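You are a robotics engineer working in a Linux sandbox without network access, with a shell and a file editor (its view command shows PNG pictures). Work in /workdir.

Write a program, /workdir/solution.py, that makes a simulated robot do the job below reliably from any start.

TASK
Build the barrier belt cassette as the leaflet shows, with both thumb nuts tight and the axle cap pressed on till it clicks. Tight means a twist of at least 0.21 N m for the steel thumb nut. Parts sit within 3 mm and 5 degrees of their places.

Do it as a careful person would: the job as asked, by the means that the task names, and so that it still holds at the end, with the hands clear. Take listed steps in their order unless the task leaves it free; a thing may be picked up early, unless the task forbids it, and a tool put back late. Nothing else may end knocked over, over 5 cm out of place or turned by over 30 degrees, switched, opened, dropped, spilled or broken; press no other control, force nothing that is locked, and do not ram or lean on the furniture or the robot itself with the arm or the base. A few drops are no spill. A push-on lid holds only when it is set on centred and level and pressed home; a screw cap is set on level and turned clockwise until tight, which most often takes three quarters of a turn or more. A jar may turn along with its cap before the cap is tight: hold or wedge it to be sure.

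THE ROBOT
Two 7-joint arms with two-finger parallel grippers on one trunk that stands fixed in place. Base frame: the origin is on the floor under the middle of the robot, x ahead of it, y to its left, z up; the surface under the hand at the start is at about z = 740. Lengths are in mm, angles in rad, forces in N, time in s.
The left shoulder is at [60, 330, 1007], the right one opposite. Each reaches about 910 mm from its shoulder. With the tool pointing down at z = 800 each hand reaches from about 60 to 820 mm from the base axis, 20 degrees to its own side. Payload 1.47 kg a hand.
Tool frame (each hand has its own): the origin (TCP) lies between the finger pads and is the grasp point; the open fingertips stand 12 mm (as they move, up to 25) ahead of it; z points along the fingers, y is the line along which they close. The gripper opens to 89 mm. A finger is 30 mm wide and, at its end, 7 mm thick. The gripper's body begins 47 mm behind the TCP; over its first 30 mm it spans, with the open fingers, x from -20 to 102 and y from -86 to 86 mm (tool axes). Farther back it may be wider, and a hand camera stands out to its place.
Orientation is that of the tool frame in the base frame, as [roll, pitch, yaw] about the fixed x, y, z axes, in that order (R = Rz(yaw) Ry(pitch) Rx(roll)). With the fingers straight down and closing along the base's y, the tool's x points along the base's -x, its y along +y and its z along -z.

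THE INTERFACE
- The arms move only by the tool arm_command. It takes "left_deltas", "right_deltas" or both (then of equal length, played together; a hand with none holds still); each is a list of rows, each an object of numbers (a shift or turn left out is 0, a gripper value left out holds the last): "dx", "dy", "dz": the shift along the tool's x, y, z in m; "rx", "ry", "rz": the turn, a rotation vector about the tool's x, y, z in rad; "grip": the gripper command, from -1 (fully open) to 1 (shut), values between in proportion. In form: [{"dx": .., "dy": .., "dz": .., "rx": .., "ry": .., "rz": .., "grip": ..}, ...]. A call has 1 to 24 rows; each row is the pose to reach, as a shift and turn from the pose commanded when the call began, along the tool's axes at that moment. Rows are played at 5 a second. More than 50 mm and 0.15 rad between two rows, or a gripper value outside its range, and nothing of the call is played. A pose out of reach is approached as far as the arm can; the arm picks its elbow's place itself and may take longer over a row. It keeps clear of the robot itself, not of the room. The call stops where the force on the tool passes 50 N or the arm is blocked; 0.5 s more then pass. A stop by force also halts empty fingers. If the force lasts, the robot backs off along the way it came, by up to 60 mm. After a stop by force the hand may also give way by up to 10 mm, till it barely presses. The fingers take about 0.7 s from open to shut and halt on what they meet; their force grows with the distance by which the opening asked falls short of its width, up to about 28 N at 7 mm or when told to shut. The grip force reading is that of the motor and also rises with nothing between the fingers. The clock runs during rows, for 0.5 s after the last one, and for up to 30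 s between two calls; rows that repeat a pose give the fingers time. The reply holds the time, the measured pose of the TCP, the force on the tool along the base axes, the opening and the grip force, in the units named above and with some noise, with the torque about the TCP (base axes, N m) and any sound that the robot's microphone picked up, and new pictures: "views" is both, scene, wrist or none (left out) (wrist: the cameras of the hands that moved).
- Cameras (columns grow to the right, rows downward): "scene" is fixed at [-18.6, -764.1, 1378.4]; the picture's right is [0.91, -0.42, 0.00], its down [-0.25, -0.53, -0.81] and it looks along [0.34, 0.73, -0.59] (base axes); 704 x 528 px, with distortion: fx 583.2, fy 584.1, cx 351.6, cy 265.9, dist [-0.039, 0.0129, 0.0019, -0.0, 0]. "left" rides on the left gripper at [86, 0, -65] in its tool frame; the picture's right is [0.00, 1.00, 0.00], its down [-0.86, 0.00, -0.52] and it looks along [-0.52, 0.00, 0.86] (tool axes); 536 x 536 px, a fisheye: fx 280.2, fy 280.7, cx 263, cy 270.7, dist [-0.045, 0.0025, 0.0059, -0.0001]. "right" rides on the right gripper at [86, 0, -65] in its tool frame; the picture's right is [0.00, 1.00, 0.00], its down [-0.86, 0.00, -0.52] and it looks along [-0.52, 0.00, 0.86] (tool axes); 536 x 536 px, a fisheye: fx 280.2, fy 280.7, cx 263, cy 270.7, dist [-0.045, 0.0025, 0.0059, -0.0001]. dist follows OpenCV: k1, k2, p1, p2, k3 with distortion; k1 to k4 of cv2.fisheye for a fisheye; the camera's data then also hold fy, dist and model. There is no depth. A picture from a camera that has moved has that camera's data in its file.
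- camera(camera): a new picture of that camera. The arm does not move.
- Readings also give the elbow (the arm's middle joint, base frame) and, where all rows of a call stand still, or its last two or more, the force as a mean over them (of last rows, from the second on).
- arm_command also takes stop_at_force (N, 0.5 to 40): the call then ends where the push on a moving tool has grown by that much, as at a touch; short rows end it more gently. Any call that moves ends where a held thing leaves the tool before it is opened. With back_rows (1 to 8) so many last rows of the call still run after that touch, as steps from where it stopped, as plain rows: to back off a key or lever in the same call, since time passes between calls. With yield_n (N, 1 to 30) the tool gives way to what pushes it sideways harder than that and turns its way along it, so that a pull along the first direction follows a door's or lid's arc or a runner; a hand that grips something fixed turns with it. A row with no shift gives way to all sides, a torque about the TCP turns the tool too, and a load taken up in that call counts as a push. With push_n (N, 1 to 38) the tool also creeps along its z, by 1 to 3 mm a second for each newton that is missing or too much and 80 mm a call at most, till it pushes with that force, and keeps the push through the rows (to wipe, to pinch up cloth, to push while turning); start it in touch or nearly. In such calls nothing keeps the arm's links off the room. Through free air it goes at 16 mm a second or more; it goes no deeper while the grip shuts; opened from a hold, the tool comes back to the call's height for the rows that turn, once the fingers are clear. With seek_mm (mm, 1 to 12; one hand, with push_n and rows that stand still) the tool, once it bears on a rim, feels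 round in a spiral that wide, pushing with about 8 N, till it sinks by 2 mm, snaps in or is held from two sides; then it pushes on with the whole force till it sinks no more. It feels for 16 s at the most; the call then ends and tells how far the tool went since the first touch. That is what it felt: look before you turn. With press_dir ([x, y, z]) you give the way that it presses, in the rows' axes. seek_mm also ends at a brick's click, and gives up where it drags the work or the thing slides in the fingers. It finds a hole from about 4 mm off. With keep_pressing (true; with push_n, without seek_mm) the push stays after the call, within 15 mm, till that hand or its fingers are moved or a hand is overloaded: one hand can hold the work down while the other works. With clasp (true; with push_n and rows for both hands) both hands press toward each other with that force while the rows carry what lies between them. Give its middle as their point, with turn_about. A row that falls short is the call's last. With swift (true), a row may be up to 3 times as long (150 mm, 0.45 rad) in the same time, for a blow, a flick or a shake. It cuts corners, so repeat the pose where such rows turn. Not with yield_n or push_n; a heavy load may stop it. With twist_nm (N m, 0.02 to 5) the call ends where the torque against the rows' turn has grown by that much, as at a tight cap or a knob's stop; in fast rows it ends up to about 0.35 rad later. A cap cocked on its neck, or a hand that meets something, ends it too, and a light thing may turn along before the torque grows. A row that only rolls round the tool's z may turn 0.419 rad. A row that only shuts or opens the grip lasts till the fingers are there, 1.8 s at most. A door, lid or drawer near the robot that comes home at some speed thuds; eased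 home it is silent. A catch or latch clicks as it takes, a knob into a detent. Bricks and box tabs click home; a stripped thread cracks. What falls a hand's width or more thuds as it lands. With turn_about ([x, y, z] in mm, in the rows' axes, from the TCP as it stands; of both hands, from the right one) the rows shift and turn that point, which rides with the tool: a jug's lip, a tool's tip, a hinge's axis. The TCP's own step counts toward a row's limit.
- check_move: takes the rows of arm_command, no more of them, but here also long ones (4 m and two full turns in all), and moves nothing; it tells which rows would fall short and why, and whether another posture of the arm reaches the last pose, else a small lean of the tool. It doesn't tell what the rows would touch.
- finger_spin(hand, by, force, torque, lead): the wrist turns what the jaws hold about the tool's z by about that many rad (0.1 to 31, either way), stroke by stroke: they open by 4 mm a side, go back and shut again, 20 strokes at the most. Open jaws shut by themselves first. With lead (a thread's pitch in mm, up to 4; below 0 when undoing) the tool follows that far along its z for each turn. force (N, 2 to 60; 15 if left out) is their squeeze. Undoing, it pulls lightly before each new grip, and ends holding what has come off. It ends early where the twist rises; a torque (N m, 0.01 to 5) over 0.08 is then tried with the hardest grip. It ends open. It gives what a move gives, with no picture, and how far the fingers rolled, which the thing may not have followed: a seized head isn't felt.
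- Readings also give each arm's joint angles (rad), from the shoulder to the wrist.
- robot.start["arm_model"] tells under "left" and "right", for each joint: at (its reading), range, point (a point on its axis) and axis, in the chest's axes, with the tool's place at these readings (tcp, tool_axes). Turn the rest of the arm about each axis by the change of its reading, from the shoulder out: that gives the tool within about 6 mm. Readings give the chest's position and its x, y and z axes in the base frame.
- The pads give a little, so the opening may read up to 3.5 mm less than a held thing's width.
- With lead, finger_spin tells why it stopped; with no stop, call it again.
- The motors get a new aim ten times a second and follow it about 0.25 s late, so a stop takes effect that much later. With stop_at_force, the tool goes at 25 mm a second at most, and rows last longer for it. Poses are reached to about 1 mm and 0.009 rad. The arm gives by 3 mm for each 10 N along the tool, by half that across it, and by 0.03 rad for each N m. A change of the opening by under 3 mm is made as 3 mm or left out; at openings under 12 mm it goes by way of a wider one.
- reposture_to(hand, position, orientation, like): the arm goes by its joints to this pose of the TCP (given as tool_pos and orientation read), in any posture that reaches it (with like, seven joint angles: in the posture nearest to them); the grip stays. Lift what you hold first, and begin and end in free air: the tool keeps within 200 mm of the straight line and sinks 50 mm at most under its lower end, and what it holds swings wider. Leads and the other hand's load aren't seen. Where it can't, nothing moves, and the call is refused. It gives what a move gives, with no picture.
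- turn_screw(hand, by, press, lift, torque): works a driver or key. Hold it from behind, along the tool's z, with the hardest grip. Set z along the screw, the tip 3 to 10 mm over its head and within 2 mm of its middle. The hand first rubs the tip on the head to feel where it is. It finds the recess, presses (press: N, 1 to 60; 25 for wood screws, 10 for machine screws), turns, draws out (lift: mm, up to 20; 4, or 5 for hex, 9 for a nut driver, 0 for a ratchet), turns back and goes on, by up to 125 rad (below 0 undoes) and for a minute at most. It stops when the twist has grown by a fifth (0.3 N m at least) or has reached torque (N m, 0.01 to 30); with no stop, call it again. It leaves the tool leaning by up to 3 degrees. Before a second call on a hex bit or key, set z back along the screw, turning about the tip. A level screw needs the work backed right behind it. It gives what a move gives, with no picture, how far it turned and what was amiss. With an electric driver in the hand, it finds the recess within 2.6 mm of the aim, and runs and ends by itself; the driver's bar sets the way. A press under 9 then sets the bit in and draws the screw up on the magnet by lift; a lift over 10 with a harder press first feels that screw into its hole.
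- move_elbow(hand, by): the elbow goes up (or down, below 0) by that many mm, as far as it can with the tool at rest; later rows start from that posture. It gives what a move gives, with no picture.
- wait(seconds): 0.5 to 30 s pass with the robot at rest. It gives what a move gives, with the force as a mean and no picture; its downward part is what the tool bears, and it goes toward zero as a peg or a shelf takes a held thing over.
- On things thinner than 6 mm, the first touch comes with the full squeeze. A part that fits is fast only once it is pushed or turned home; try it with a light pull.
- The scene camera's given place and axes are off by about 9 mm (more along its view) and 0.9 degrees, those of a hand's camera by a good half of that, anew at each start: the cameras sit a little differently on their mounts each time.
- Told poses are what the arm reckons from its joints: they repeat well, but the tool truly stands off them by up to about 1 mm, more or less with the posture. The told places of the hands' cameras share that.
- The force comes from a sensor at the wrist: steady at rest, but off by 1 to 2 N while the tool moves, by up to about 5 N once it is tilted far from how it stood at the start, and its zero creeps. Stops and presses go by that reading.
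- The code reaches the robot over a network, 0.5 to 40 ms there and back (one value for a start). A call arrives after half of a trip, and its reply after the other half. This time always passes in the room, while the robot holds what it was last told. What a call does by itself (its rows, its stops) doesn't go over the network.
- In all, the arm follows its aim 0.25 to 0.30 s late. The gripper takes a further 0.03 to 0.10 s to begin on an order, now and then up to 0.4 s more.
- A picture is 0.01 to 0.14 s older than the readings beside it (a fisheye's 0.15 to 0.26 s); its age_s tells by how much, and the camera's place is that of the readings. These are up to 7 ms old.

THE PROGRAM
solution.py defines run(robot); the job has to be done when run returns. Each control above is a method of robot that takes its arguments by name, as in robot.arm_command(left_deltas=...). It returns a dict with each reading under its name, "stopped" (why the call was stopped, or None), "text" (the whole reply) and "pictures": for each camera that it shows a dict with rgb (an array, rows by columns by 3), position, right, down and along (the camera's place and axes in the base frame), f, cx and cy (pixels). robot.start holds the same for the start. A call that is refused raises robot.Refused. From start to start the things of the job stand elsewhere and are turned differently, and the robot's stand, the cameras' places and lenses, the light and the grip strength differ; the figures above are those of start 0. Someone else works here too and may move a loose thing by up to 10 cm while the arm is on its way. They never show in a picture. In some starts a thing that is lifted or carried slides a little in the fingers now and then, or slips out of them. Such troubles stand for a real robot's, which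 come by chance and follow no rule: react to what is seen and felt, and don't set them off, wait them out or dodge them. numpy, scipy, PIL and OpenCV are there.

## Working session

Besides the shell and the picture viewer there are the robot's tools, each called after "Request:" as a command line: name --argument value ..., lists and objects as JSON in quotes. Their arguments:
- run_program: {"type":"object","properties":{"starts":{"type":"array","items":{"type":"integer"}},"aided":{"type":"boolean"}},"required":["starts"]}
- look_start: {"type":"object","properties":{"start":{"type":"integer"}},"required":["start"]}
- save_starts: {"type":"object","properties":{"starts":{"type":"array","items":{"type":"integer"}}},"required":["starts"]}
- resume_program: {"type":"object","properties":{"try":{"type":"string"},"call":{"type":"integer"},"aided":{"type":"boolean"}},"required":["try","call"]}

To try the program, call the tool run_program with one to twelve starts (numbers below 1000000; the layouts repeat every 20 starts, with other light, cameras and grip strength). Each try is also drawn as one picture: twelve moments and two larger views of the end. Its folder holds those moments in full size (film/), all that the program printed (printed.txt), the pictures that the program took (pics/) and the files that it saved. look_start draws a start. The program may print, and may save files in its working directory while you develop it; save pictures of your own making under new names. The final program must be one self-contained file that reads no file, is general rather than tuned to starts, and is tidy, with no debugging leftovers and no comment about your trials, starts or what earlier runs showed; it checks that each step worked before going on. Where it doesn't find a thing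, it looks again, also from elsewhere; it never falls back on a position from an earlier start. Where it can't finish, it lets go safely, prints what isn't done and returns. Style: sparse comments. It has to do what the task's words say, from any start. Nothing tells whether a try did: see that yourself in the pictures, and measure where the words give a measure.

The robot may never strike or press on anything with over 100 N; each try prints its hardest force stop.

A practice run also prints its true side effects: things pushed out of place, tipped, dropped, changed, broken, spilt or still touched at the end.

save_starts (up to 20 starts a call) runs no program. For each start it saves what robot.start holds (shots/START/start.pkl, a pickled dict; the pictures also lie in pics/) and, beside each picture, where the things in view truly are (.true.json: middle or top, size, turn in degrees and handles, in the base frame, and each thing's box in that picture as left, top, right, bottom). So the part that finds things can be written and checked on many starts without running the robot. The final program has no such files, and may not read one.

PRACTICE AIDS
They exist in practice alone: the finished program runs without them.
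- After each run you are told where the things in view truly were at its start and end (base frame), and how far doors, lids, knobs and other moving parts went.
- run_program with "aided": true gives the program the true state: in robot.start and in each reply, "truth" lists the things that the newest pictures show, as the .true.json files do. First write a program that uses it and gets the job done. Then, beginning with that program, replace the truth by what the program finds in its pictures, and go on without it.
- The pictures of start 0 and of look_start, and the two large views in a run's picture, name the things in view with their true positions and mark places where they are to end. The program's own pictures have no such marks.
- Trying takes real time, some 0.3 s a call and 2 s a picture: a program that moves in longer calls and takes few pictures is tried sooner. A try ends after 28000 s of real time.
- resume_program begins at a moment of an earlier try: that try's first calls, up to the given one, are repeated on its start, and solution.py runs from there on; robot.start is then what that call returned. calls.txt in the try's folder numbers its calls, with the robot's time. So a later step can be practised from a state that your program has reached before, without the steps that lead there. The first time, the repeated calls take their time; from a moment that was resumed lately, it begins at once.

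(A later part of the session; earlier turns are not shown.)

Request:
run_program --starts '[2,9,12,14,17,18,20,21]' --aided true

```text
start 2: the program ran to its end; ended at 1242 s after 561 calls; force stops 0; side effects: none; picture: runs/021_start2/film.png
truly, at the start (base frame, mm): cassette base middle [343.0, -160.0, 809.0], turned -63.0 degrees; nylon bush middle [337.0, -546.0, 747.0], turned -72.0 degrees; nylon bush middle [315.0, -468.0, 747.0], turned 20.0 degrees; spring drum middle [271.0, -351.0, 747.0], turned -9.0 degrees; red belt spool middle [498.0, -280.0, 765.0], turned -58.0 degrees; brake pad middle [310.0, -286.0, 747.0], turned -53.0 degrees; brake pad middle [477.0, -195.0, 747.0], turned 93.0 degrees; corner pillar middle [243.0, 101.0, 799.0], turned -94.0 degrees; corner pillar middle [240.0, 46.0, 799.0], turned -94.0 degrees; corner pillar middle [303.0, 97.0, 799.0], turned -94.0 degrees; corner pillar middle [300.0, 42.0, 799.0], turned -94.0 degrees; belt roller middle [236.0, -9.0, 796.0], turned -94.0 degrees; belt roller middle [296.0, -12.0, 796.0], turned -94.0 degrees; wall panel middle [439.0, -443.0, 798.0], turned 14.0 degrees; wall panel middle [450.0, -491.0, 798.0], turned 14.0 degrees; wall panel middle [462.0, -540.0, 798.0], turned 14.0 degrees
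truly, at the end (base frame, mm): cassette base middle [343.0, -160.0, 809.0], turned -63.0 degrees; corner pillar middle [364.0, -93.0, 799.0], turned 113.0 degrees; corner pillar middle [322.0, -226.0, 799.0], turned 7.0 degrees; corner pillar middle [277.0, -139.0, 799.0], turned 129.0 degrees; corner pillar middle [409.0, -182.0, 799.0], turned -53.0 degrees; belt roller middle [293.0, -173.0, 796.0], turned 23.0 degrees; belt roller middle [303.0, -192.0, 796.0], turned -6.0 degrees; wall panel middle [390.0, -136.0, 798.0], turned -63.0 degrees; wall panel middle [367.0, -207.0, 798.0], turned 27.0 degrees; cassette lid middle [343.0, -160.0, 855.0], turned 117.0 degrees; steel thumb nut middle [321.0, -226.0, 859.0], turned -162.0 degrees; steel thumb nut middle [364.0, -94.0, 859.0], turned 41.0 degrees; axle cap middle [343.0, -160.0, 874.0], turned 152.0 degrees; leaflet middle [684.0, -170.0, 873.0], turned -88.0 degrees; panel stand middle [450.0, -491.0, 753.0], turned -76.0 degrees; pillar board middle [270.0, 44.0, 756.0], turned -94.0 degrees
FAILED

start 9: the program ran to its end; ended at 321 s after 257 calls; force stops 0; side effects: none; picture: runs/021_start9/film.png
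truly, at the start (base frame, mm): cassette base middle [522.0, -113.0, 809.0], turned 88.0 degrees; nylon bush middle [303.0, -447.0, 747.0], turned 52.0 degrees; nylon bush middle [462.0, -580.0, 747.0], turned -142.0 degrees; spring drum middle [297.0, -244.0, 747.0], turned 129.0 degrees; red belt spool middle [408.0, -297.0, 765.0], turned 144.0 degrees; brake pad middle [270.0, 35.0, 747.0], turned -97.0 degrees; brake pad middle [320.0, -44.0, 747.0], turned -124.0 degrees; corner pillar middle [352.0, 233.0, 799.0], turned -94.0 degrees; corner pillar middle [348.0, 178.0, 799.0], turned -94.0 degrees; corner pillar middle [411.0, 229.0, 799.0], turned -94.0 degrees; corner pillar middle [408.0, 174.0, 799.0], turned -94.0 degrees; belt roller middle [344.0, 123.0, 796.0], turned -94.0 degrees; belt roller middle [404.0, 119.0, 796.0], turned -94.0 degrees; wall panel middle [561.0, -253.0, 798.0], turned 3.0 degrees; wall panel middle [563.0, -303.0, 798.0], turned 3.0 degrees; wall panel middle [566.0, -353.0, 798.0], turned 3.0 degrees
truly, at the end (base frame, mm): cassette base middle [523.0, -113.0, 809.0], turned 88.0 degrees; nylon bush middle [303.0, -447.0, 747.0], turned 52.0 degrees; nylon bush middle [462.0, -580.0, 747.0], turned -142.0 degrees; spring drum middle [297.0, -244.0, 747.0], turned 129.0 degrees; red belt spool middle [408.0, -297.0, 765.0], turned 144.0 degrees; brake pad middle [521.0, -137.0, 759.0], turned 88.0 degrees; brake pad middle [524.0, -88.0, 759.0], turned -92.0 degrees; corner pillar middle [352.0, 233.0, 799.0], turned -94.0 degrees; corner pillar middle [348.0, 178.0, 799.0], turned -94.0 degrees; corner pillar middle [411.0, 229.0, 799.0], turned -94.0 degrees; corner pillar middle [408.0, 174.0, 799.0], turned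 -94.0 degrees; belt roller middle [344.0, 123.0, 796.0], turned -94.0 degrees; belt roller middle [404.0, 119.0, 796.0], turned -94.0 degrees; wall panel middle [560.0, -253.0, 798.0], turned 3.0 degrees; wall panel middle [563.0, -303.0, 798.0], turned 3.0 degrees; wall panel middle [565.0, -353.0, 798.0], turned 3.0 degrees
FAILED

start 12: the program ran to its end; ended at 1284 s after 598 calls; force stops 0; side effects: none; picture: runs/021_start12/film.png
truly, at the start (base frame, mm): cassette base middle [449.0, -19.0, 809.0], turned -167.0 degrees; nylon bush middle [327.0, 93.0, 747.0], turned 157.0 degrees; nylon bush middle [677.0, -25.0, 747.0], turned -48.0 degrees; spring drum middle [547.0, -197.0, 747.0], turned -78.0 degrees; red belt spool middle [611.0, -294.0, 765.0], turned 15.0 degrees; brake pad middle [372.0, -403.0, 747.0], turned -63.0 degrees; brake pad middle [481.0, -124.0, 747.0], turned 177.0 degrees; corner pillar middle [400.0, 206.0, 799.0], turned -80.0 degrees; corner pillar middle [410.0, 152.0, 799.0], turned -80.0 degrees; corner pillar middle [459.0, 216.0, 799.0], turned -80.0 degrees; corner pillar middle [469.0, 162.0, 799.0], turned -80.0 degrees; belt roller middle [419.0, 98.0, 796.0], turned -80.0 degrees; belt roller middle [478.0, 108.0, 796.0], turned -80.0 degrees; wall panel middle [490.0, -315.0, 798.0], turned 1.0 degrees; wall panel middle [491.0, -365.0, 798.0], turned 1.0 degrees; wall panel middle [492.0, -415.0, 798.0], turned 1.0 degrees
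truly, at the end (base frame, mm): cassette base middle [449.0, -19.0, 809.0], turned -167.0 degrees; corner pillar middle [507.0, -56.0, 799.0], turned 68.0 degrees; corner pillar middle [412.0, -78.0, 799.0], turned 68.0 degrees; corner pillar middle [390.0, 17.0, 799.0], turned 69.0 degrees; wall panel middle [461.0, -70.0, 798.0], turned 13.0 degrees; wall panel middle [397.0, -31.0, 798.0], turned 103.0 degrees; cassette lid middle [449.0, -19.0, 855.0], turned 14.0 degrees; steel thumb nut middle [390.0, 18.0, 859.0], turned -101.0 degrees; steel thumb nut middle [508.0, -55.0, 859.0], turned 61.0 degrees; axle cap middle [449.0, -19.0, 874.0], turned 146.0 degrees; panel stand middle [491.0, -365.0, 753.0], turned -89.0 degrees; barrier webbing roll middle [860.0, -510.0, 764.0], turned 74.0 degrees
FAILED

start 14: the program ran to its end; ended at 812 s after 492 calls; force stops 0; side effects: bc panel1 is still touched; picture: runs/021_start14/film.png
truly, at the start (base frame, mm): cassette base middle [323.0, -75.0, 809.0], turned -171.0 degrees; nylon bush middle [566.0, -47.0, 747.0], turned -115.0 degrees; nylon bush middle [553.0, -294.0, 747.0], turned -6.0 degrees; spring drum middle [495.0, -86.0, 747.0], turned 128.0 degrees; red belt spool middle [325.0, -415.0, 765.0], turned -134.0 degrees; brake pad middle [323.0, -346.0, 747.0], turned 111.0 degrees; brake pad middle [293.0, -284.0, 747.0], turned -73.0 degrees; corner pillar middle [329.0, 179.0, 799.0], turned -97.0 degrees; corner pillar middle [323.0, 124.0, 799.0], turned -97.0 degrees; corner pillar middle [389.0, 171.0, 799.0], turned -97.0 degrees; corner pillar middle [382.0, 117.0, 799.0], turned -97.0 degrees; belt roller middle [316.0, 69.0, 796.0], turned -97.0 degrees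; belt roller middle [376.0, 62.0, 796.0], turned -97.0 degrees; wall panel middle [517.0, -355.0, 798.0], turned 10.0 degrees; wall panel middle [526.0, -404.0, 798.0], turned 10.0 degrees; wall panel middle [535.0, -454.0, 798.0], turned 10.0 degrees
truly, at the end (base frame, mm): cassette base middle [323.0, -75.0, 809.0], turned -171.0 degrees; nylon bush middle [323.0, -75.0, 837.0], turned -42.0 degrees; spring drum middle [323.0, -75.0, 773.0], turned -69.0 degrees; red belt spool middle [323.0, -76.0, 805.0], turned 116.0 degrees; brake pad middle [298.0, -79.0, 759.0], turned -171.0 degrees; brake pad middle [347.0, -71.0, 759.0], turned -170.0 degrees; corner pillar middle [267.0, -35.0, 799.0], turned 171.0 degrees; corner pillar middle [379.0, -116.0, 799.0], turned 62.0 degrees; corner pillar middle [283.0, -131.0, 799.0], turned 47.0 degrees; corner pillar middle [363.0, -20.0, 799.0], turned 53.0 degrees; belt roller middle [326.0, -24.0, 796.0], turned -28.0 degrees; belt roller middle [304.0, -27.0, 796.0], turned 35.0 degrees; wall panel middle [331.0, -128.0, 798.0], turned 9.0 degrees; wall panel middle [272.0, -84.0, 945.0], turned 99.0 degrees; wall panel middle [375.0, -67.0, 798.0], turned 99.0 degrees; cassette lid middle [524.0, 144.0, 750.0], turned -80.0 degrees
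FAILED

start 17: the program ran to its end; ended at 479 s after 304 calls; force stops 0; side effects: bc spool is still touched; picture: runs/021_start17/film.png
truly, at the start (base frame, mm): cassette base middle [543.0, -56.0, 809.0], turned 121.0 degrees; nylon bush middle [340.0, -439.0, 747.0], turned 49.0 degrees; nylon bush middle [418.0, -14.0, 747.0], turned -39.0 degrees; spring drum middle [406.0, -338.0, 747.0], turned 124.0 degrees; red belt spool middle [554.0, -224.0, 765.0], turned -132.0 degrees; brake pad middle [418.0, -130.0, 747.0], turned -38.0 degrees; brake pad middle [330.0, -91.0, 747.0], turned -136.0 degrees; corner pillar middle [348.0, 164.0, 799.0], turned -85.0 degrees; corner pillar middle [354.0, 110.0, 799.0], turned -85.0 degrees; corner pillar middle [408.0, 170.0, 799.0], turned -85.0 degrees; corner pillar middle [413.0, 115.0, 799.0], turned -85.0 degrees; belt roller middle [359.0, 55.0, 796.0], turned -85.0 degrees; belt roller middle [418.0, 60.0, 796.0], turned -85.0 degrees; wall panel middle [527.0, -386.0, 798.0], turned -3.0 degrees; wall panel middle [524.0, -436.0, 798.0], turned -3.0 degrees; wall panel middle [522.0, -486.0, 798.0], turned -3.0 degrees
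truly, at the end (base frame, mm): cassette base middle [543.0, -56.0, 809.0], turned 121.0 degrees; nylon bush middle [340.0, -439.0, 747.0], turned 49.0 degrees; spring drum middle [543.0, -56.0, 773.0], turned -155.0 degrees; red belt spool middle [543.0, -56.0, 921.0], turned 20.0 degrees; brake pad middle [556.0, -77.0, 759.0], turned -58.0 degrees; brake pad middle [530.0, -35.0, 759.0], turned -59.0 degrees; corner pillar middle [348.0, 165.0, 799.0], turned -85.0 degrees; corner pillar middle [353.0, 110.0, 799.0], turned -85.0 degrees; corner pillar middle [408.0, 170.0, 799.0], turned -85.0 degrees; corner pillar middle [413.0, 115.0, 799.0], turned -85.0 degrees; belt roller middle [592.0, -40.0, 796.0], turned 96.0 degrees; belt roller middle [582.0, -21.0, 796.0], turned -8.0 degrees; wall panel middle [527.0, -386.0, 798.0], turned -3.0 degrees; wall panel middle [524.0, -436.0, 798.0], turned -3.0 degrees; wall panel middle [522.0, -486.0, 798.0], turned -3.0 degrees; cassette lid middle [629.0, 296.0, 750.0], turned 26.0 degrees
FAILED

start 18: the program ran to its end; ended at 1240 s after 580 calls; force stops 0; side effects: none; picture: runs/021_start18/film.png
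truly, at the start (base frame, mm): cassette base middle [516.0, -51.0, 809.0], turned 82.0 degrees; nylon bush middle [301.0, 16.0, 747.0], turned -177.0 degrees; nylon bush middle [363.0, 36.0, 747.0], turned 118.0 degrees; spring drum middle [300.0, -92.0, 747.0], turned 76.0 degrees; red belt spool middle [544.0, -426.0, 765.0], turned 52.0 degrees; brake pad middle [473.0, 116.0, 747.0], turned -77.0 degrees; brake pad middle [378.0, -83.0, 747.0], turned 78.0 degrees; corner pillar middle [314.0, 313.0, 799.0], turned -85.0 degrees; corner pillar middle [318.0, 258.0, 799.0], turned -85.0 degrees; corner pillar middle [374.0, 318.0, 799.0], turned -85.0 degrees; corner pillar middle [378.0, 263.0, 799.0], turned -85.0 degrees; belt roller middle [323.0, 204.0, 796.0], turned -85.0 degrees; belt roller middle [382.0, 208.0, 796.0], turned -85.0 degrees; wall panel middle [485.0, -187.0, 798.0], turned 8.0 degrees; wall panel middle [492.0, -237.0, 798.0], turned 8.0 degrees; wall panel middle [499.0, -286.0, 798.0], turned 8.0 degrees
truly, at the end (base frame, mm): cassette base middle [516.0, -51.0, 809.0], turned 82.0 degrees; corner pillar middle [558.0, -107.0, 799.0], turned -18.0 degrees; corner pillar middle [462.0, -93.0, 799.0], turned 57.0 degrees; corner pillar middle [475.0, 4.0, 799.0], turned 27.0 degrees; corner pillar middle [572.0, -10.0, 799.0], turned -109.0 degrees; belt roller middle [565.0, -69.0, 796.0], turned -169.0 degrees; wall panel middle [509.0, -103.0, 798.0], turned -8.0 degrees; wall panel middle [524.0, 1.0, 798.0], turned -8.0 degrees; wall panel middle [464.0, -43.0, 798.0], turned 82.0 degrees; cassette lid middle [517.0, -51.0, 855.0], turned -8.0 degrees; steel thumb nut middle [461.0, -93.0, 859.0], turned 32.0 degrees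; steel thumb nut middle [572.0, -9.0, 859.0], turned -140.0 degrees; axle cap middle [516.0, -51.0, 874.0], turned -64.0 degrees; leaflet middle [772.0, 59.0, 873.0], turned -86.0 degrees; pillar board middle [348.0, 261.0, 756.0], turned -86.0 degrees; panel stand middle [492.0, -237.0, 753.0], turned -82.0 degrees
FAILED

start 20: the program ran to its end; ended at 571 s after 353 calls; force stops 0; side effects: bc pillar0 is still touched; picture: runs/021_start20/film.png
truly, at the start (base frame, mm): cassette base middle [385.0, 31.0, 809.0], turned 91.0 degrees; nylon bush middle [538.0, -150.0, 747.0], turned 128.0 degrees; nylon bush middle [516.0, 63.0, 747.0], turned 29.0 degrees; spring drum middle [519.0, -84.0, 747.0], turned 174.0 degrees; red belt spool middle [249.0, -76.0, 765.0], turned -55.0 degrees; brake pad middle [316.0, -426.0, 747.0], turned 177.0 degrees; brake pad middle [464.0, -430.0, 747.0], turned -71.0 degrees; corner pillar middle [293.0, 305.0, 799.0], turned -112.0 degrees; corner pillar middle [272.0, 254.0, 799.0], turned -112.0 degrees; corner pillar middle [348.0, 282.0, 799.0], turned -112.0 degrees; corner pillar middle [328.0, 231.0, 799.0], turned -112.0 degrees; belt roller middle [252.0, 203.0, 796.0], turned -112.0 degrees; belt roller middle [307.0, 180.0, 796.0], turned -112.0 degrees; wall panel middle [437.0, -256.0, 798.0], turned 1.0 degrees; wall panel middle [437.0, -306.0, 798.0], turned 1.0 degrees; wall panel middle [438.0, -356.0, 798.0], turned 1.0 degrees
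truly, at the end (base frame, mm): cassette base middle [385.0, 31.0, 809.0], turned 91.0 degrees; nylon bush middle [385.0, 30.0, 837.0], turned 60.0 degrees; spring drum middle [385.0, 30.0, 773.0], turned 8.0 degrees; red belt spool middle [385.0, 30.0, 805.0], turned 111.0 degrees; brake pad middle [386.0, 5.0, 759.0], turned 92.0 degrees; corner pillar middle [435.0, -17.0, 934.0], turned -107.0 degrees; corner pillar middle [272.0, 253.0, 799.0], turned -112.0 degrees; corner pillar middle [335.0, 78.0, 799.0], turned -82.0 degrees; corner pillar middle [328.0, 231.0, 799.0], turned -112.0 degrees; belt roller middle [437.0, 20.0, 796.0], turned 159.0 degrees; belt roller middle [436.0, 42.0, 796.0], turned 144.0 degrees; wall panel middle [437.0, -256.0, 798.0], turned 1.0 degrees; wall panel middle [437.0, -306.0, 798.0], turned 1.0 degrees; wall panel middle [438.0, -356.0, 798.0], turned 1.0 degrees; cassette lid middle [478.0, 216.0, 750.0], turned 103.0 degrees; steel thumb nut middle [425.0, 448.0, 748.0], turned 60.0 degrees
FAILED

start 21: the program ran to its end; ended at 781 s after 471 calls; force stops 0; side effects: bc panel1 is still touched; picture: runs/021_start21/film.png
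truly, at the start (base frame, mm): cassette base middle [504.0, 40.0, 809.0], turned -166.0 degrees; nylon bush middle [239.0, -336.0, 747.0], turned 25.0 degrees; nylon bush middle [509.0, -246.0, 747.0], turned -115.0 degrees; spring drum middle [251.0, -124.0, 747.0], turned -134.0 degrees; red belt spool middle [356.0, 46.0, 765.0], turned 117.0 degrees; brake pad middle [308.0, -381.0, 747.0], turned -19.0 degrees; brake pad middle [549.0, -134.0, 747.0], turned -134.0 degrees; corner pillar middle [270.0, 281.0, 799.0], turned -104.0 degrees; corner pillar middle [256.0, 227.0, 799.0], turned -104.0 degrees; corner pillar middle [328.0, 266.0, 799.0], turned -104.0 degrees; corner pillar middle [315.0, 213.0, 799.0], turned -104.0 degrees; belt roller middle [243.0, 174.0, 796.0], turned -104.0 degrees; belt roller middle [301.0, 159.0, 796.0], turned -104.0 degrees; wall panel middle [378.0, -137.0, 798.0], turned 7.0 degrees; wall panel middle [385.0, -187.0, 798.0], turned 7.0 degrees; wall panel middle [391.0, -237.0, 798.0], turned 7.0 degrees
truly, at the end (base frame, mm): cassette base middle [504.0, 40.0, 809.0], turned -166.0 degrees; nylon bush middle [504.0, 40.0, 837.0], turned 114.0 degrees; spring drum middle [504.0, 41.0, 773.0], turned 62.0 degrees; red belt spool middle [504.0, 41.0, 805.0], turned -169.0 degrees; brake pad middle [528.0, 47.0, 759.0], turned -166.0 degrees; brake pad middle [480.0, 34.0, 759.0], turned 14.0 degrees; corner pillar middle [540.0, 100.0, 799.0], turned -165.0 degrees; corner pillar middle [564.0, 4.0, 799.0], turned -166.0 degrees; corner pillar middle [468.0, -19.0, 799.0], turned 29.0 degrees; corner pillar middle [445.0, 77.0, 799.0], turned -125.0 degrees; belt roller middle [503.0, 92.0, 796.0], turned 89.0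 degrees; belt roller middle [482.0, 88.0, 796.0], turned 71.0 degrees; wall panel middle [378.0, -138.0, 798.0], turned 7.0 degrees; wall panel middle [516.0, -11.0, 948.0], turned 13.0 degrees; wall panel middle [556.0, 53.0, 798.0], turned -76.0 degrees; cassette lid middle [553.0, 220.0, 750.0], turned -100.0 degrees
FAILED
```

```bash
cd /workdir && ./lg 021_start2 200 | tail -32; for s in 12 18; do ./lg 021_start$s 200 | tail -9; done; grep -h heard runs/021*/texts.txt | sort | uniq -c
```

```text
[504]   follow (333.7 293.4 0.0 @60.0) 1.00 1.00
[507]   follow (333.9 293.2 0.1 @60.0) 1.00 1.00
[509]   gripped 30.00 [-0.1 -0.3  0.8]
[514]   held [ 0.55 -0.09  0.   -0.   -0.04 -0.  ] [1.]
[514]   free [ 0.46 -0.09  0.07 -0.01 -0.26 -0.  ] [1.] foot (267.4 -137.1 165.3 @150.2)
[514]   base (343.2 -159.9 -0.5 @-63.1) 0.82 (343.0 -159.8 -0.5 @-63.2) 0.94
[518]   enter 0 0 True 122.08 [-0.06  0.76 -0.2 ] [ 0.09 -0.03  0.03]
[519]     > finger_spin fingers rolled: 19.722 strokes: 7
[519]   spun (-49.0 48.5 120.7 @-5.1) 44.90
[520]     > finger_spin fingers rolled: 15.708 strokes: 6
[520]   spun (-50.1 48.0 118.5 @-4.9) 45.20
[521]     > finger_spin fingers rolled: 6.336 strokes: 5 stopped: the twist at the wrist rose to the torque asked for
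[521]   spun (-48.9 47.9 118.3 @149.4) 44.50
[525]   base (342.9 -159.4 -0.5 @-62.7) 0.84 (342.7 -159.4 -0.4 @-62.7) 0.92
[525]   seated (0.4 -0.0 0.3 @-0.0) 1.00 1.00
[525]   rating 91.79 clearance 13.89
[525] 18 cap [0. 0.] left (477.0 -139.4 0.0 @-150.0) rolls [258.  72.] 1184.70
[530]   follow (478.0 -139.2 -0.0 @-150.0) 1.00 1.00
[533]   follow (478.1 -139.2 -0.1 @-150.0) 0.77 0.90
[535]   gripped 21.40 [-0.4 -0.3  0.5]
[541]   held [-0.62  0.15 -0.   -0.   -0.05 -0.  ] [0.58]
[541]   free [-3.64  0.09  2.45 -0.01 -2.83 -0.  ] [0.88] foot (421.0 -142.1 164.8 @19.7)
[541]   base (342.9 -159.6 -0.6 @-62.7) 0.89 (342.9 -159.6 -0.5 @-62.8) 0.96
[545]   enter 0 0 True 135.18 [ 1.56  1.27 -2.2 ] [0.03 0.1  0.04]
[549]   touch (341.8 -160.5 168.1 @12.4)
[550]     > arm_command heard: snap
[550]   pressed (341.5 -160.2 166.7 @12.4) [-0.8  4.3 37.5]
[553]   TROUBLE the hand caught on the cassette (339.0 -153.3 206.2 @12.3) 28.10 [ 0.1 -0.3  0.6]
[561]   base (343.0 -160.1 -0.2 @-62.9) 0.68 (343.0 -160.2 -0.2 @-62.8) 0.47
[561]   looked over []
[561] Traceback (most recent call last):
ValueError: max() iterable argument is empty
[582]   enter 0 0 True 133.74 [ 0.41 -0.12  0.3 ] [-0.04  0.05  0.  ]
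[586]   touch (451.1 -17.8 168.6 @-151.8)
[587]     > arm_command heard: snap
[587]   pressed (450.5 -18.1 167.2 @-151.7) [-2.9 -1.2 36.2]
[590]   TROUBLE the hand caught on the cassette (444.8 -23.1 207.9 @-151.8) 27.90 [0.2 0.2 0. ]
[598]   base (449.5 -18.7 -0.6 @-166.5) 0.63 (449.8 -18.9 -0.6 @-166.2) 0.54
[598]   looked over []
[598] Traceback (most recent call last):
ValueError: max() iterable argument is empty
[564]   enter 0 0 True 135.36 [-1.69  0.75 -2.49] [ 0.11  0.06 -0.01]
[568]   touch (518.0 -52.9 168.8 @126.3)
[569]     > arm_command heard: snap
[569]   pressed (517.4 -52.7 167.3 @126.3) [-2.7  2.8 37.6]
[572]   TROUBLE the hand caught on the cassette (513.2 -48.2 202.6 @126.4) 28.10 [ 0.2 -0.2 -0.4]
[580]   base (516.6 -49.9 -0.5 @81.7) 0.70 (516.7 -49.8 -0.5 @81.7) 0.63
[580]   looked over []
[580] Traceback (most recent call last):
ValueError: max() iterable argument is empty
      3 heard: snap
      2 heard: thud
```

```bash
cd /workdir && for s in 9 14 17 20 21; do ./lg 021_start$s 160 | grep -v "follow\|rating\| base\|enter" | tail -17; done
```

```text
[206]     > arm_command stopped in row 3 (right hand): the held thing left the tool
[208]   seat [-0.22 -0.26  0.02 -0.04  0.13  0.08] [0.83]
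[209]   tap 0.64 -0.64 1.20 [ 1.1  -0.14  3.59] hover [-0.25  0.02  0.16] 0.04 F [-0.35 -0.66 -3.44] T [ 0.03 -0.09 -0.01]
[209]   trouble it slipped (519.1 -139.7 50.8 @-124.6) 0.00 [-0.76 -0.88 -3.42]
[211]   TROUBLE it slipped (519.1 -139.7 50.8 @-124.6) 0.00 [-1.4 -0.3  3.6]
[219]   looked over [('panel', array([ 563., -304.]), 3.1), ('panel', array([ 561., -254.]), 2.9), ('lid', array([556.,  45.]), 1.9), ('spool', array([ 409., -2
[219] 1 pad [-25.   0.] right (597.6 -237.5 0.0 @-88.4) rolls [ 49. 213.] 271.50
[223]   TROUBLE it is no longer there (600.6 -235.1 210.1 @58.6) 33.50 [-0.2 -0.1  0.1]
[231]   looked over [('panel', array([ 566., -354.]), 2.8), ('panel', array([ 563., -304.]), 2.3), ('spool', array([ 408., -298.]), 1.8), ('panel', array([ 562.
[231] 1 pad [-25.   0.] right (609.2 -365.8 0.0 @-175.2) rolls [336. 213.] 282.50
[236]   TROUBLE the way to it is blocked (609.1 -368.6 131.7 @-165.5) 33.10 [0.  0.  0.7]
[244]   looked over [('panel', array([ 560., -254.]), 3.0), ('panel', array([ 563., -305.]), 2.3), ('cap', array([ 549., -438.]), 1.8), ('panel', array([ 572., 
[244] 1 pad [-25.   0.] right (601.8 -237.6 0.0 @4.4) rolls [141. 213.] 304.40
[249]   TROUBLE the way to it is blocked (599.4 -234.3 129.5 @150.8) 33.80 [-0.2  0.1  0.7]
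[257]   looked over [('panel', array([ 565., -354.]), 2.9), ('panel', array([ 564., -304.]), 2.3), ('panel', array([ 560., -251.]), 1.5)]
[257] Traceback (most recent call last):
ValueError: max() iterable argument is empty
[475]   free [-0.65 -0.16  1.34 -0.19  1.87 -0.1 ] [0.75] foot (335.9 -154.7 164.6 @-98.2)
[476]     true wall panel [271.0, -85.0, 924.0] [877.0, 970.0] yaw 99.00 tilt 0
[477]   trouble the way down is blocked (272.7 -85.1 125.3 @-81.3) 4.00 [-0.91 -0.04 -0.79]
[480]     true wall panel [272.0, -86.0, 930.0] [884.0, 977.0] yaw 99.00 tilt 0
[481]     true wall panel [272.0, -85.0, 945.0] [898.0, 991.0] yaw 99.00 tilt 0
[482]     true wall panel [336.0, -155.0, 944.0] [898.0, 991.0] yaw 83.00 tilt 0
[483]     true wall panel [336.0, -154.0, 944.0] [898.0, 991.0] yaw 83.00 tilt 0
[484]   held [-0.06 -0.15  0.   -0.23  0.04 -0.13] [0.75]
[484]   free [-1.01 -0.13  5.35 -0.25 -0.47 -0.12] [0.88] foot (336.5 -153.2 164.0 @-97.3)
[485]     true wall panel [271.0, -85.0, 924.0] [878.0, 970.0] yaw 99.00 tilt 0
[486]   trouble the way down is blocked (272.5 -85.0 124.8 @-80.8) 4.00 [-0.61  0.   -0.3 ]
[489]     true wall panel [272.0, -85.0, 926.0] [879.0, 972.0] yaw 99.00 tilt 0
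[490]     true wall panel [272.0, -84.0, 945.0] [899.0, 991.0] yaw 99.00 tilt 0
[490]   TROUBLE it does not go in (272.2 -84.7 260.3 @-80.8) 4.00 [ 0.  -0.8 -0.3]
[491]     true wall panel [272.0, -84.0, 945.0] [898.0, 991.0] yaw 99.00 tilt 0
[492] Traceback (most recent call last):
<run_path>.Failed: it does not go in
[289]     true red belt spool [487.0, -114.0, 922.0] [896.0, 948.0] yaw 18.00 tilt 1
[291]   held [ 0.77  0.05  0.01 -0.03  0.03  0.  ] [0.33]
[291]   free [ 0.13  0.24  2.48 -0.   -2.69  0.  ] [0.38] foot (488.0 -114.0 164.6 @-136.3)
[292]     true red belt spool [541.0, -57.0, 901.0] [875.0, 927.0] yaw 20.00 tilt 1
[293]     true red belt spool [542.0, -57.0, 900.0] [874.0, 926.0] yaw 20.00 tilt 1
[294]     true red belt spool [543.0, -57.0, 898.0] [872.0, 924.0] yaw 20.00 tilt 1
[295]     true red belt spool [543.0, -57.0, 889.0] [863.0, 915.0] yaw 20.00 tilt 2
[296]     true red belt spool [543.0, -57.0, 897.0] [871.0, 922.0] yaw 20.00 tilt 1
[297]     true red belt spool [543.0, -57.0, 888.0] [862.0, 914.0] yaw 20.00 tilt 2
[298]   lowered False 48.28 37.50 [ 0.55  0.72 -0.3 ]
[298]   trouble it sticks on the way down (542.5 -55.8 104.7 @-133.5) 54.20 [ 0.55  0.72 -0.3 ]
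[301]     true red belt spool [543.0, -56.0, 922.0] [896.0, 947.0] yaw 20.00 tilt 1
[302]     true red belt spool [543.0, -56.0, 921.0] [895.0, 947.0] yaw 20.00 tilt 1
[302]   TROUBLE it does not go in (542.3 -55.6 220.7 @-133.6) 54.20 [ 0.3 -0.8 -1.2]
[303]     true red belt spool [543.0, -56.0, 921.0] [895.0, 947.0] yaw 20.00 tilt 1
[304] Traceback (most recent call last):
<run_path>.Failed: it does not go in
[335]   lowered False 29.61 10.00 [-2.28 -1.64 -0.98]
[335]   trouble it sticks on the way down (436.4 -17.8 119.1 @-179.1) 14.80 [-2.28 -1.64 -0.98]
[338]     true corner pillar [436.0, -18.0, 915.0] [868.0, 962.0] yaw -106.00 tilt 1
[339]     true corner pillar [436.0, -18.0, 934.0] [887.0, 981.0] yaw -106.00 tilt 1
[340]     true corner pillar [304.0, 29.0, 933.0] [887.0, 980.0] yaw -114.00 tilt 1
[341]     true corner pillar [305.0, 29.0, 933.0] [887.0, 980.0] yaw -114.00 tilt 1
[342]   held [ 0.05  0.31 -0.01 -0.03  0.03 -0.  ] [0.39]
[342]   free [ 1.21  0.42 -1.4  -0.05  2.05 -0.  ] [0.3] foot (303.8 29.0 164.2 @173.0)
[343]     true corner pillar [436.0, -18.0, 914.0] [867.0, 961.0] yaw -106.00 tilt 1
[347]   lowered False 29.56 10.00 [-2.48 -1.84 -1.19]
[347]   trouble it sticks on the way down (436.1 -17.9 119.0 @-179.0) 14.80 [-2.48 -1.84 -1.19]
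[350]     true corner pillar [436.0, -18.0, 915.0] [868.0, 962.0] yaw -107.00 tilt 2
[351]     true corner pillar [435.0, -17.0, 934.0] [887.0, 981.0] yaw -107.00 tilt 2
[351]   TROUBLE it does not go in (436.8 -17.4 254.5 @-179.0) 14.80 [ 0.2  0.3 -0.5]
[352]     true corner pillar [435.0, -17.0, 934.0] [887.0, 981.0] yaw -107.00 tilt 2
[353] Traceback (most recent call last):
<run_path>.Failed: it does not go in
[445]     true wall panel [516.0, -11.0, 927.0] [881.0, 973.0] yaw 14.00 tilt 0
[451]   lowered False 15.14 10.00 [ 0.31 -0.44 -0.1 ]
[451]   trouble it sticks on the way down (516.8 -10.8 111.1 @-166.2) 4.00 [ 0.31 -0.44 -0.1 ]
[454]     true wall panel [517.0, -11.0, 919.0] [872.0, 965.0] yaw 14.00 tilt 0
[455]     true wall panel [516.0, -11.0, 948.0] [901.0, 994.0] yaw 14.00 tilt 0
[456]     true wall panel [426.0, 21.0, 948.0] [902.0, 995.0] yaw 22.00 tilt 0
[458]   held [ 0.01  0.06  0.    0.02  0.01 -0.02] [0.77]
[458]   free [-0.43  0.06  1.04  0.01  0.13 -0.03] [0.77] foot (426.5 21.5 165.5 @-157.5)
[459]     true wall panel [516.0, -11.0, 927.0] [881.0, 973.0] yaw 14.00 tilt 0
[465]   lowered False 15.10 10.00 [-0.53 -0.33 -0.5 ]
[465]   trouble it sticks on the way down (516.7 -10.4 111.0 @-166.5) 4.00 [-0.53 -0.33 -0.5 ]
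[468]     true wall panel [516.0, -10.0, 918.0] [872.0, 965.0] yaw 13.00 tilt 0
[469]     true wall panel [516.0, -11.0, 948.0] [901.0, 994.0] yaw 13.00 tilt 0
[469]   TROUBLE it does not go in (516.5 -10.5 260.6 @-166.5) 4.00 [-0.8  0.5 -0.7]
[470]     true wall panel [516.0, -11.0, 948.0] [901.0, 994.0] yaw 13.00 tilt 0
[471] Traceback (most recent call last):
<run_path>.Failed: it does not go in
```

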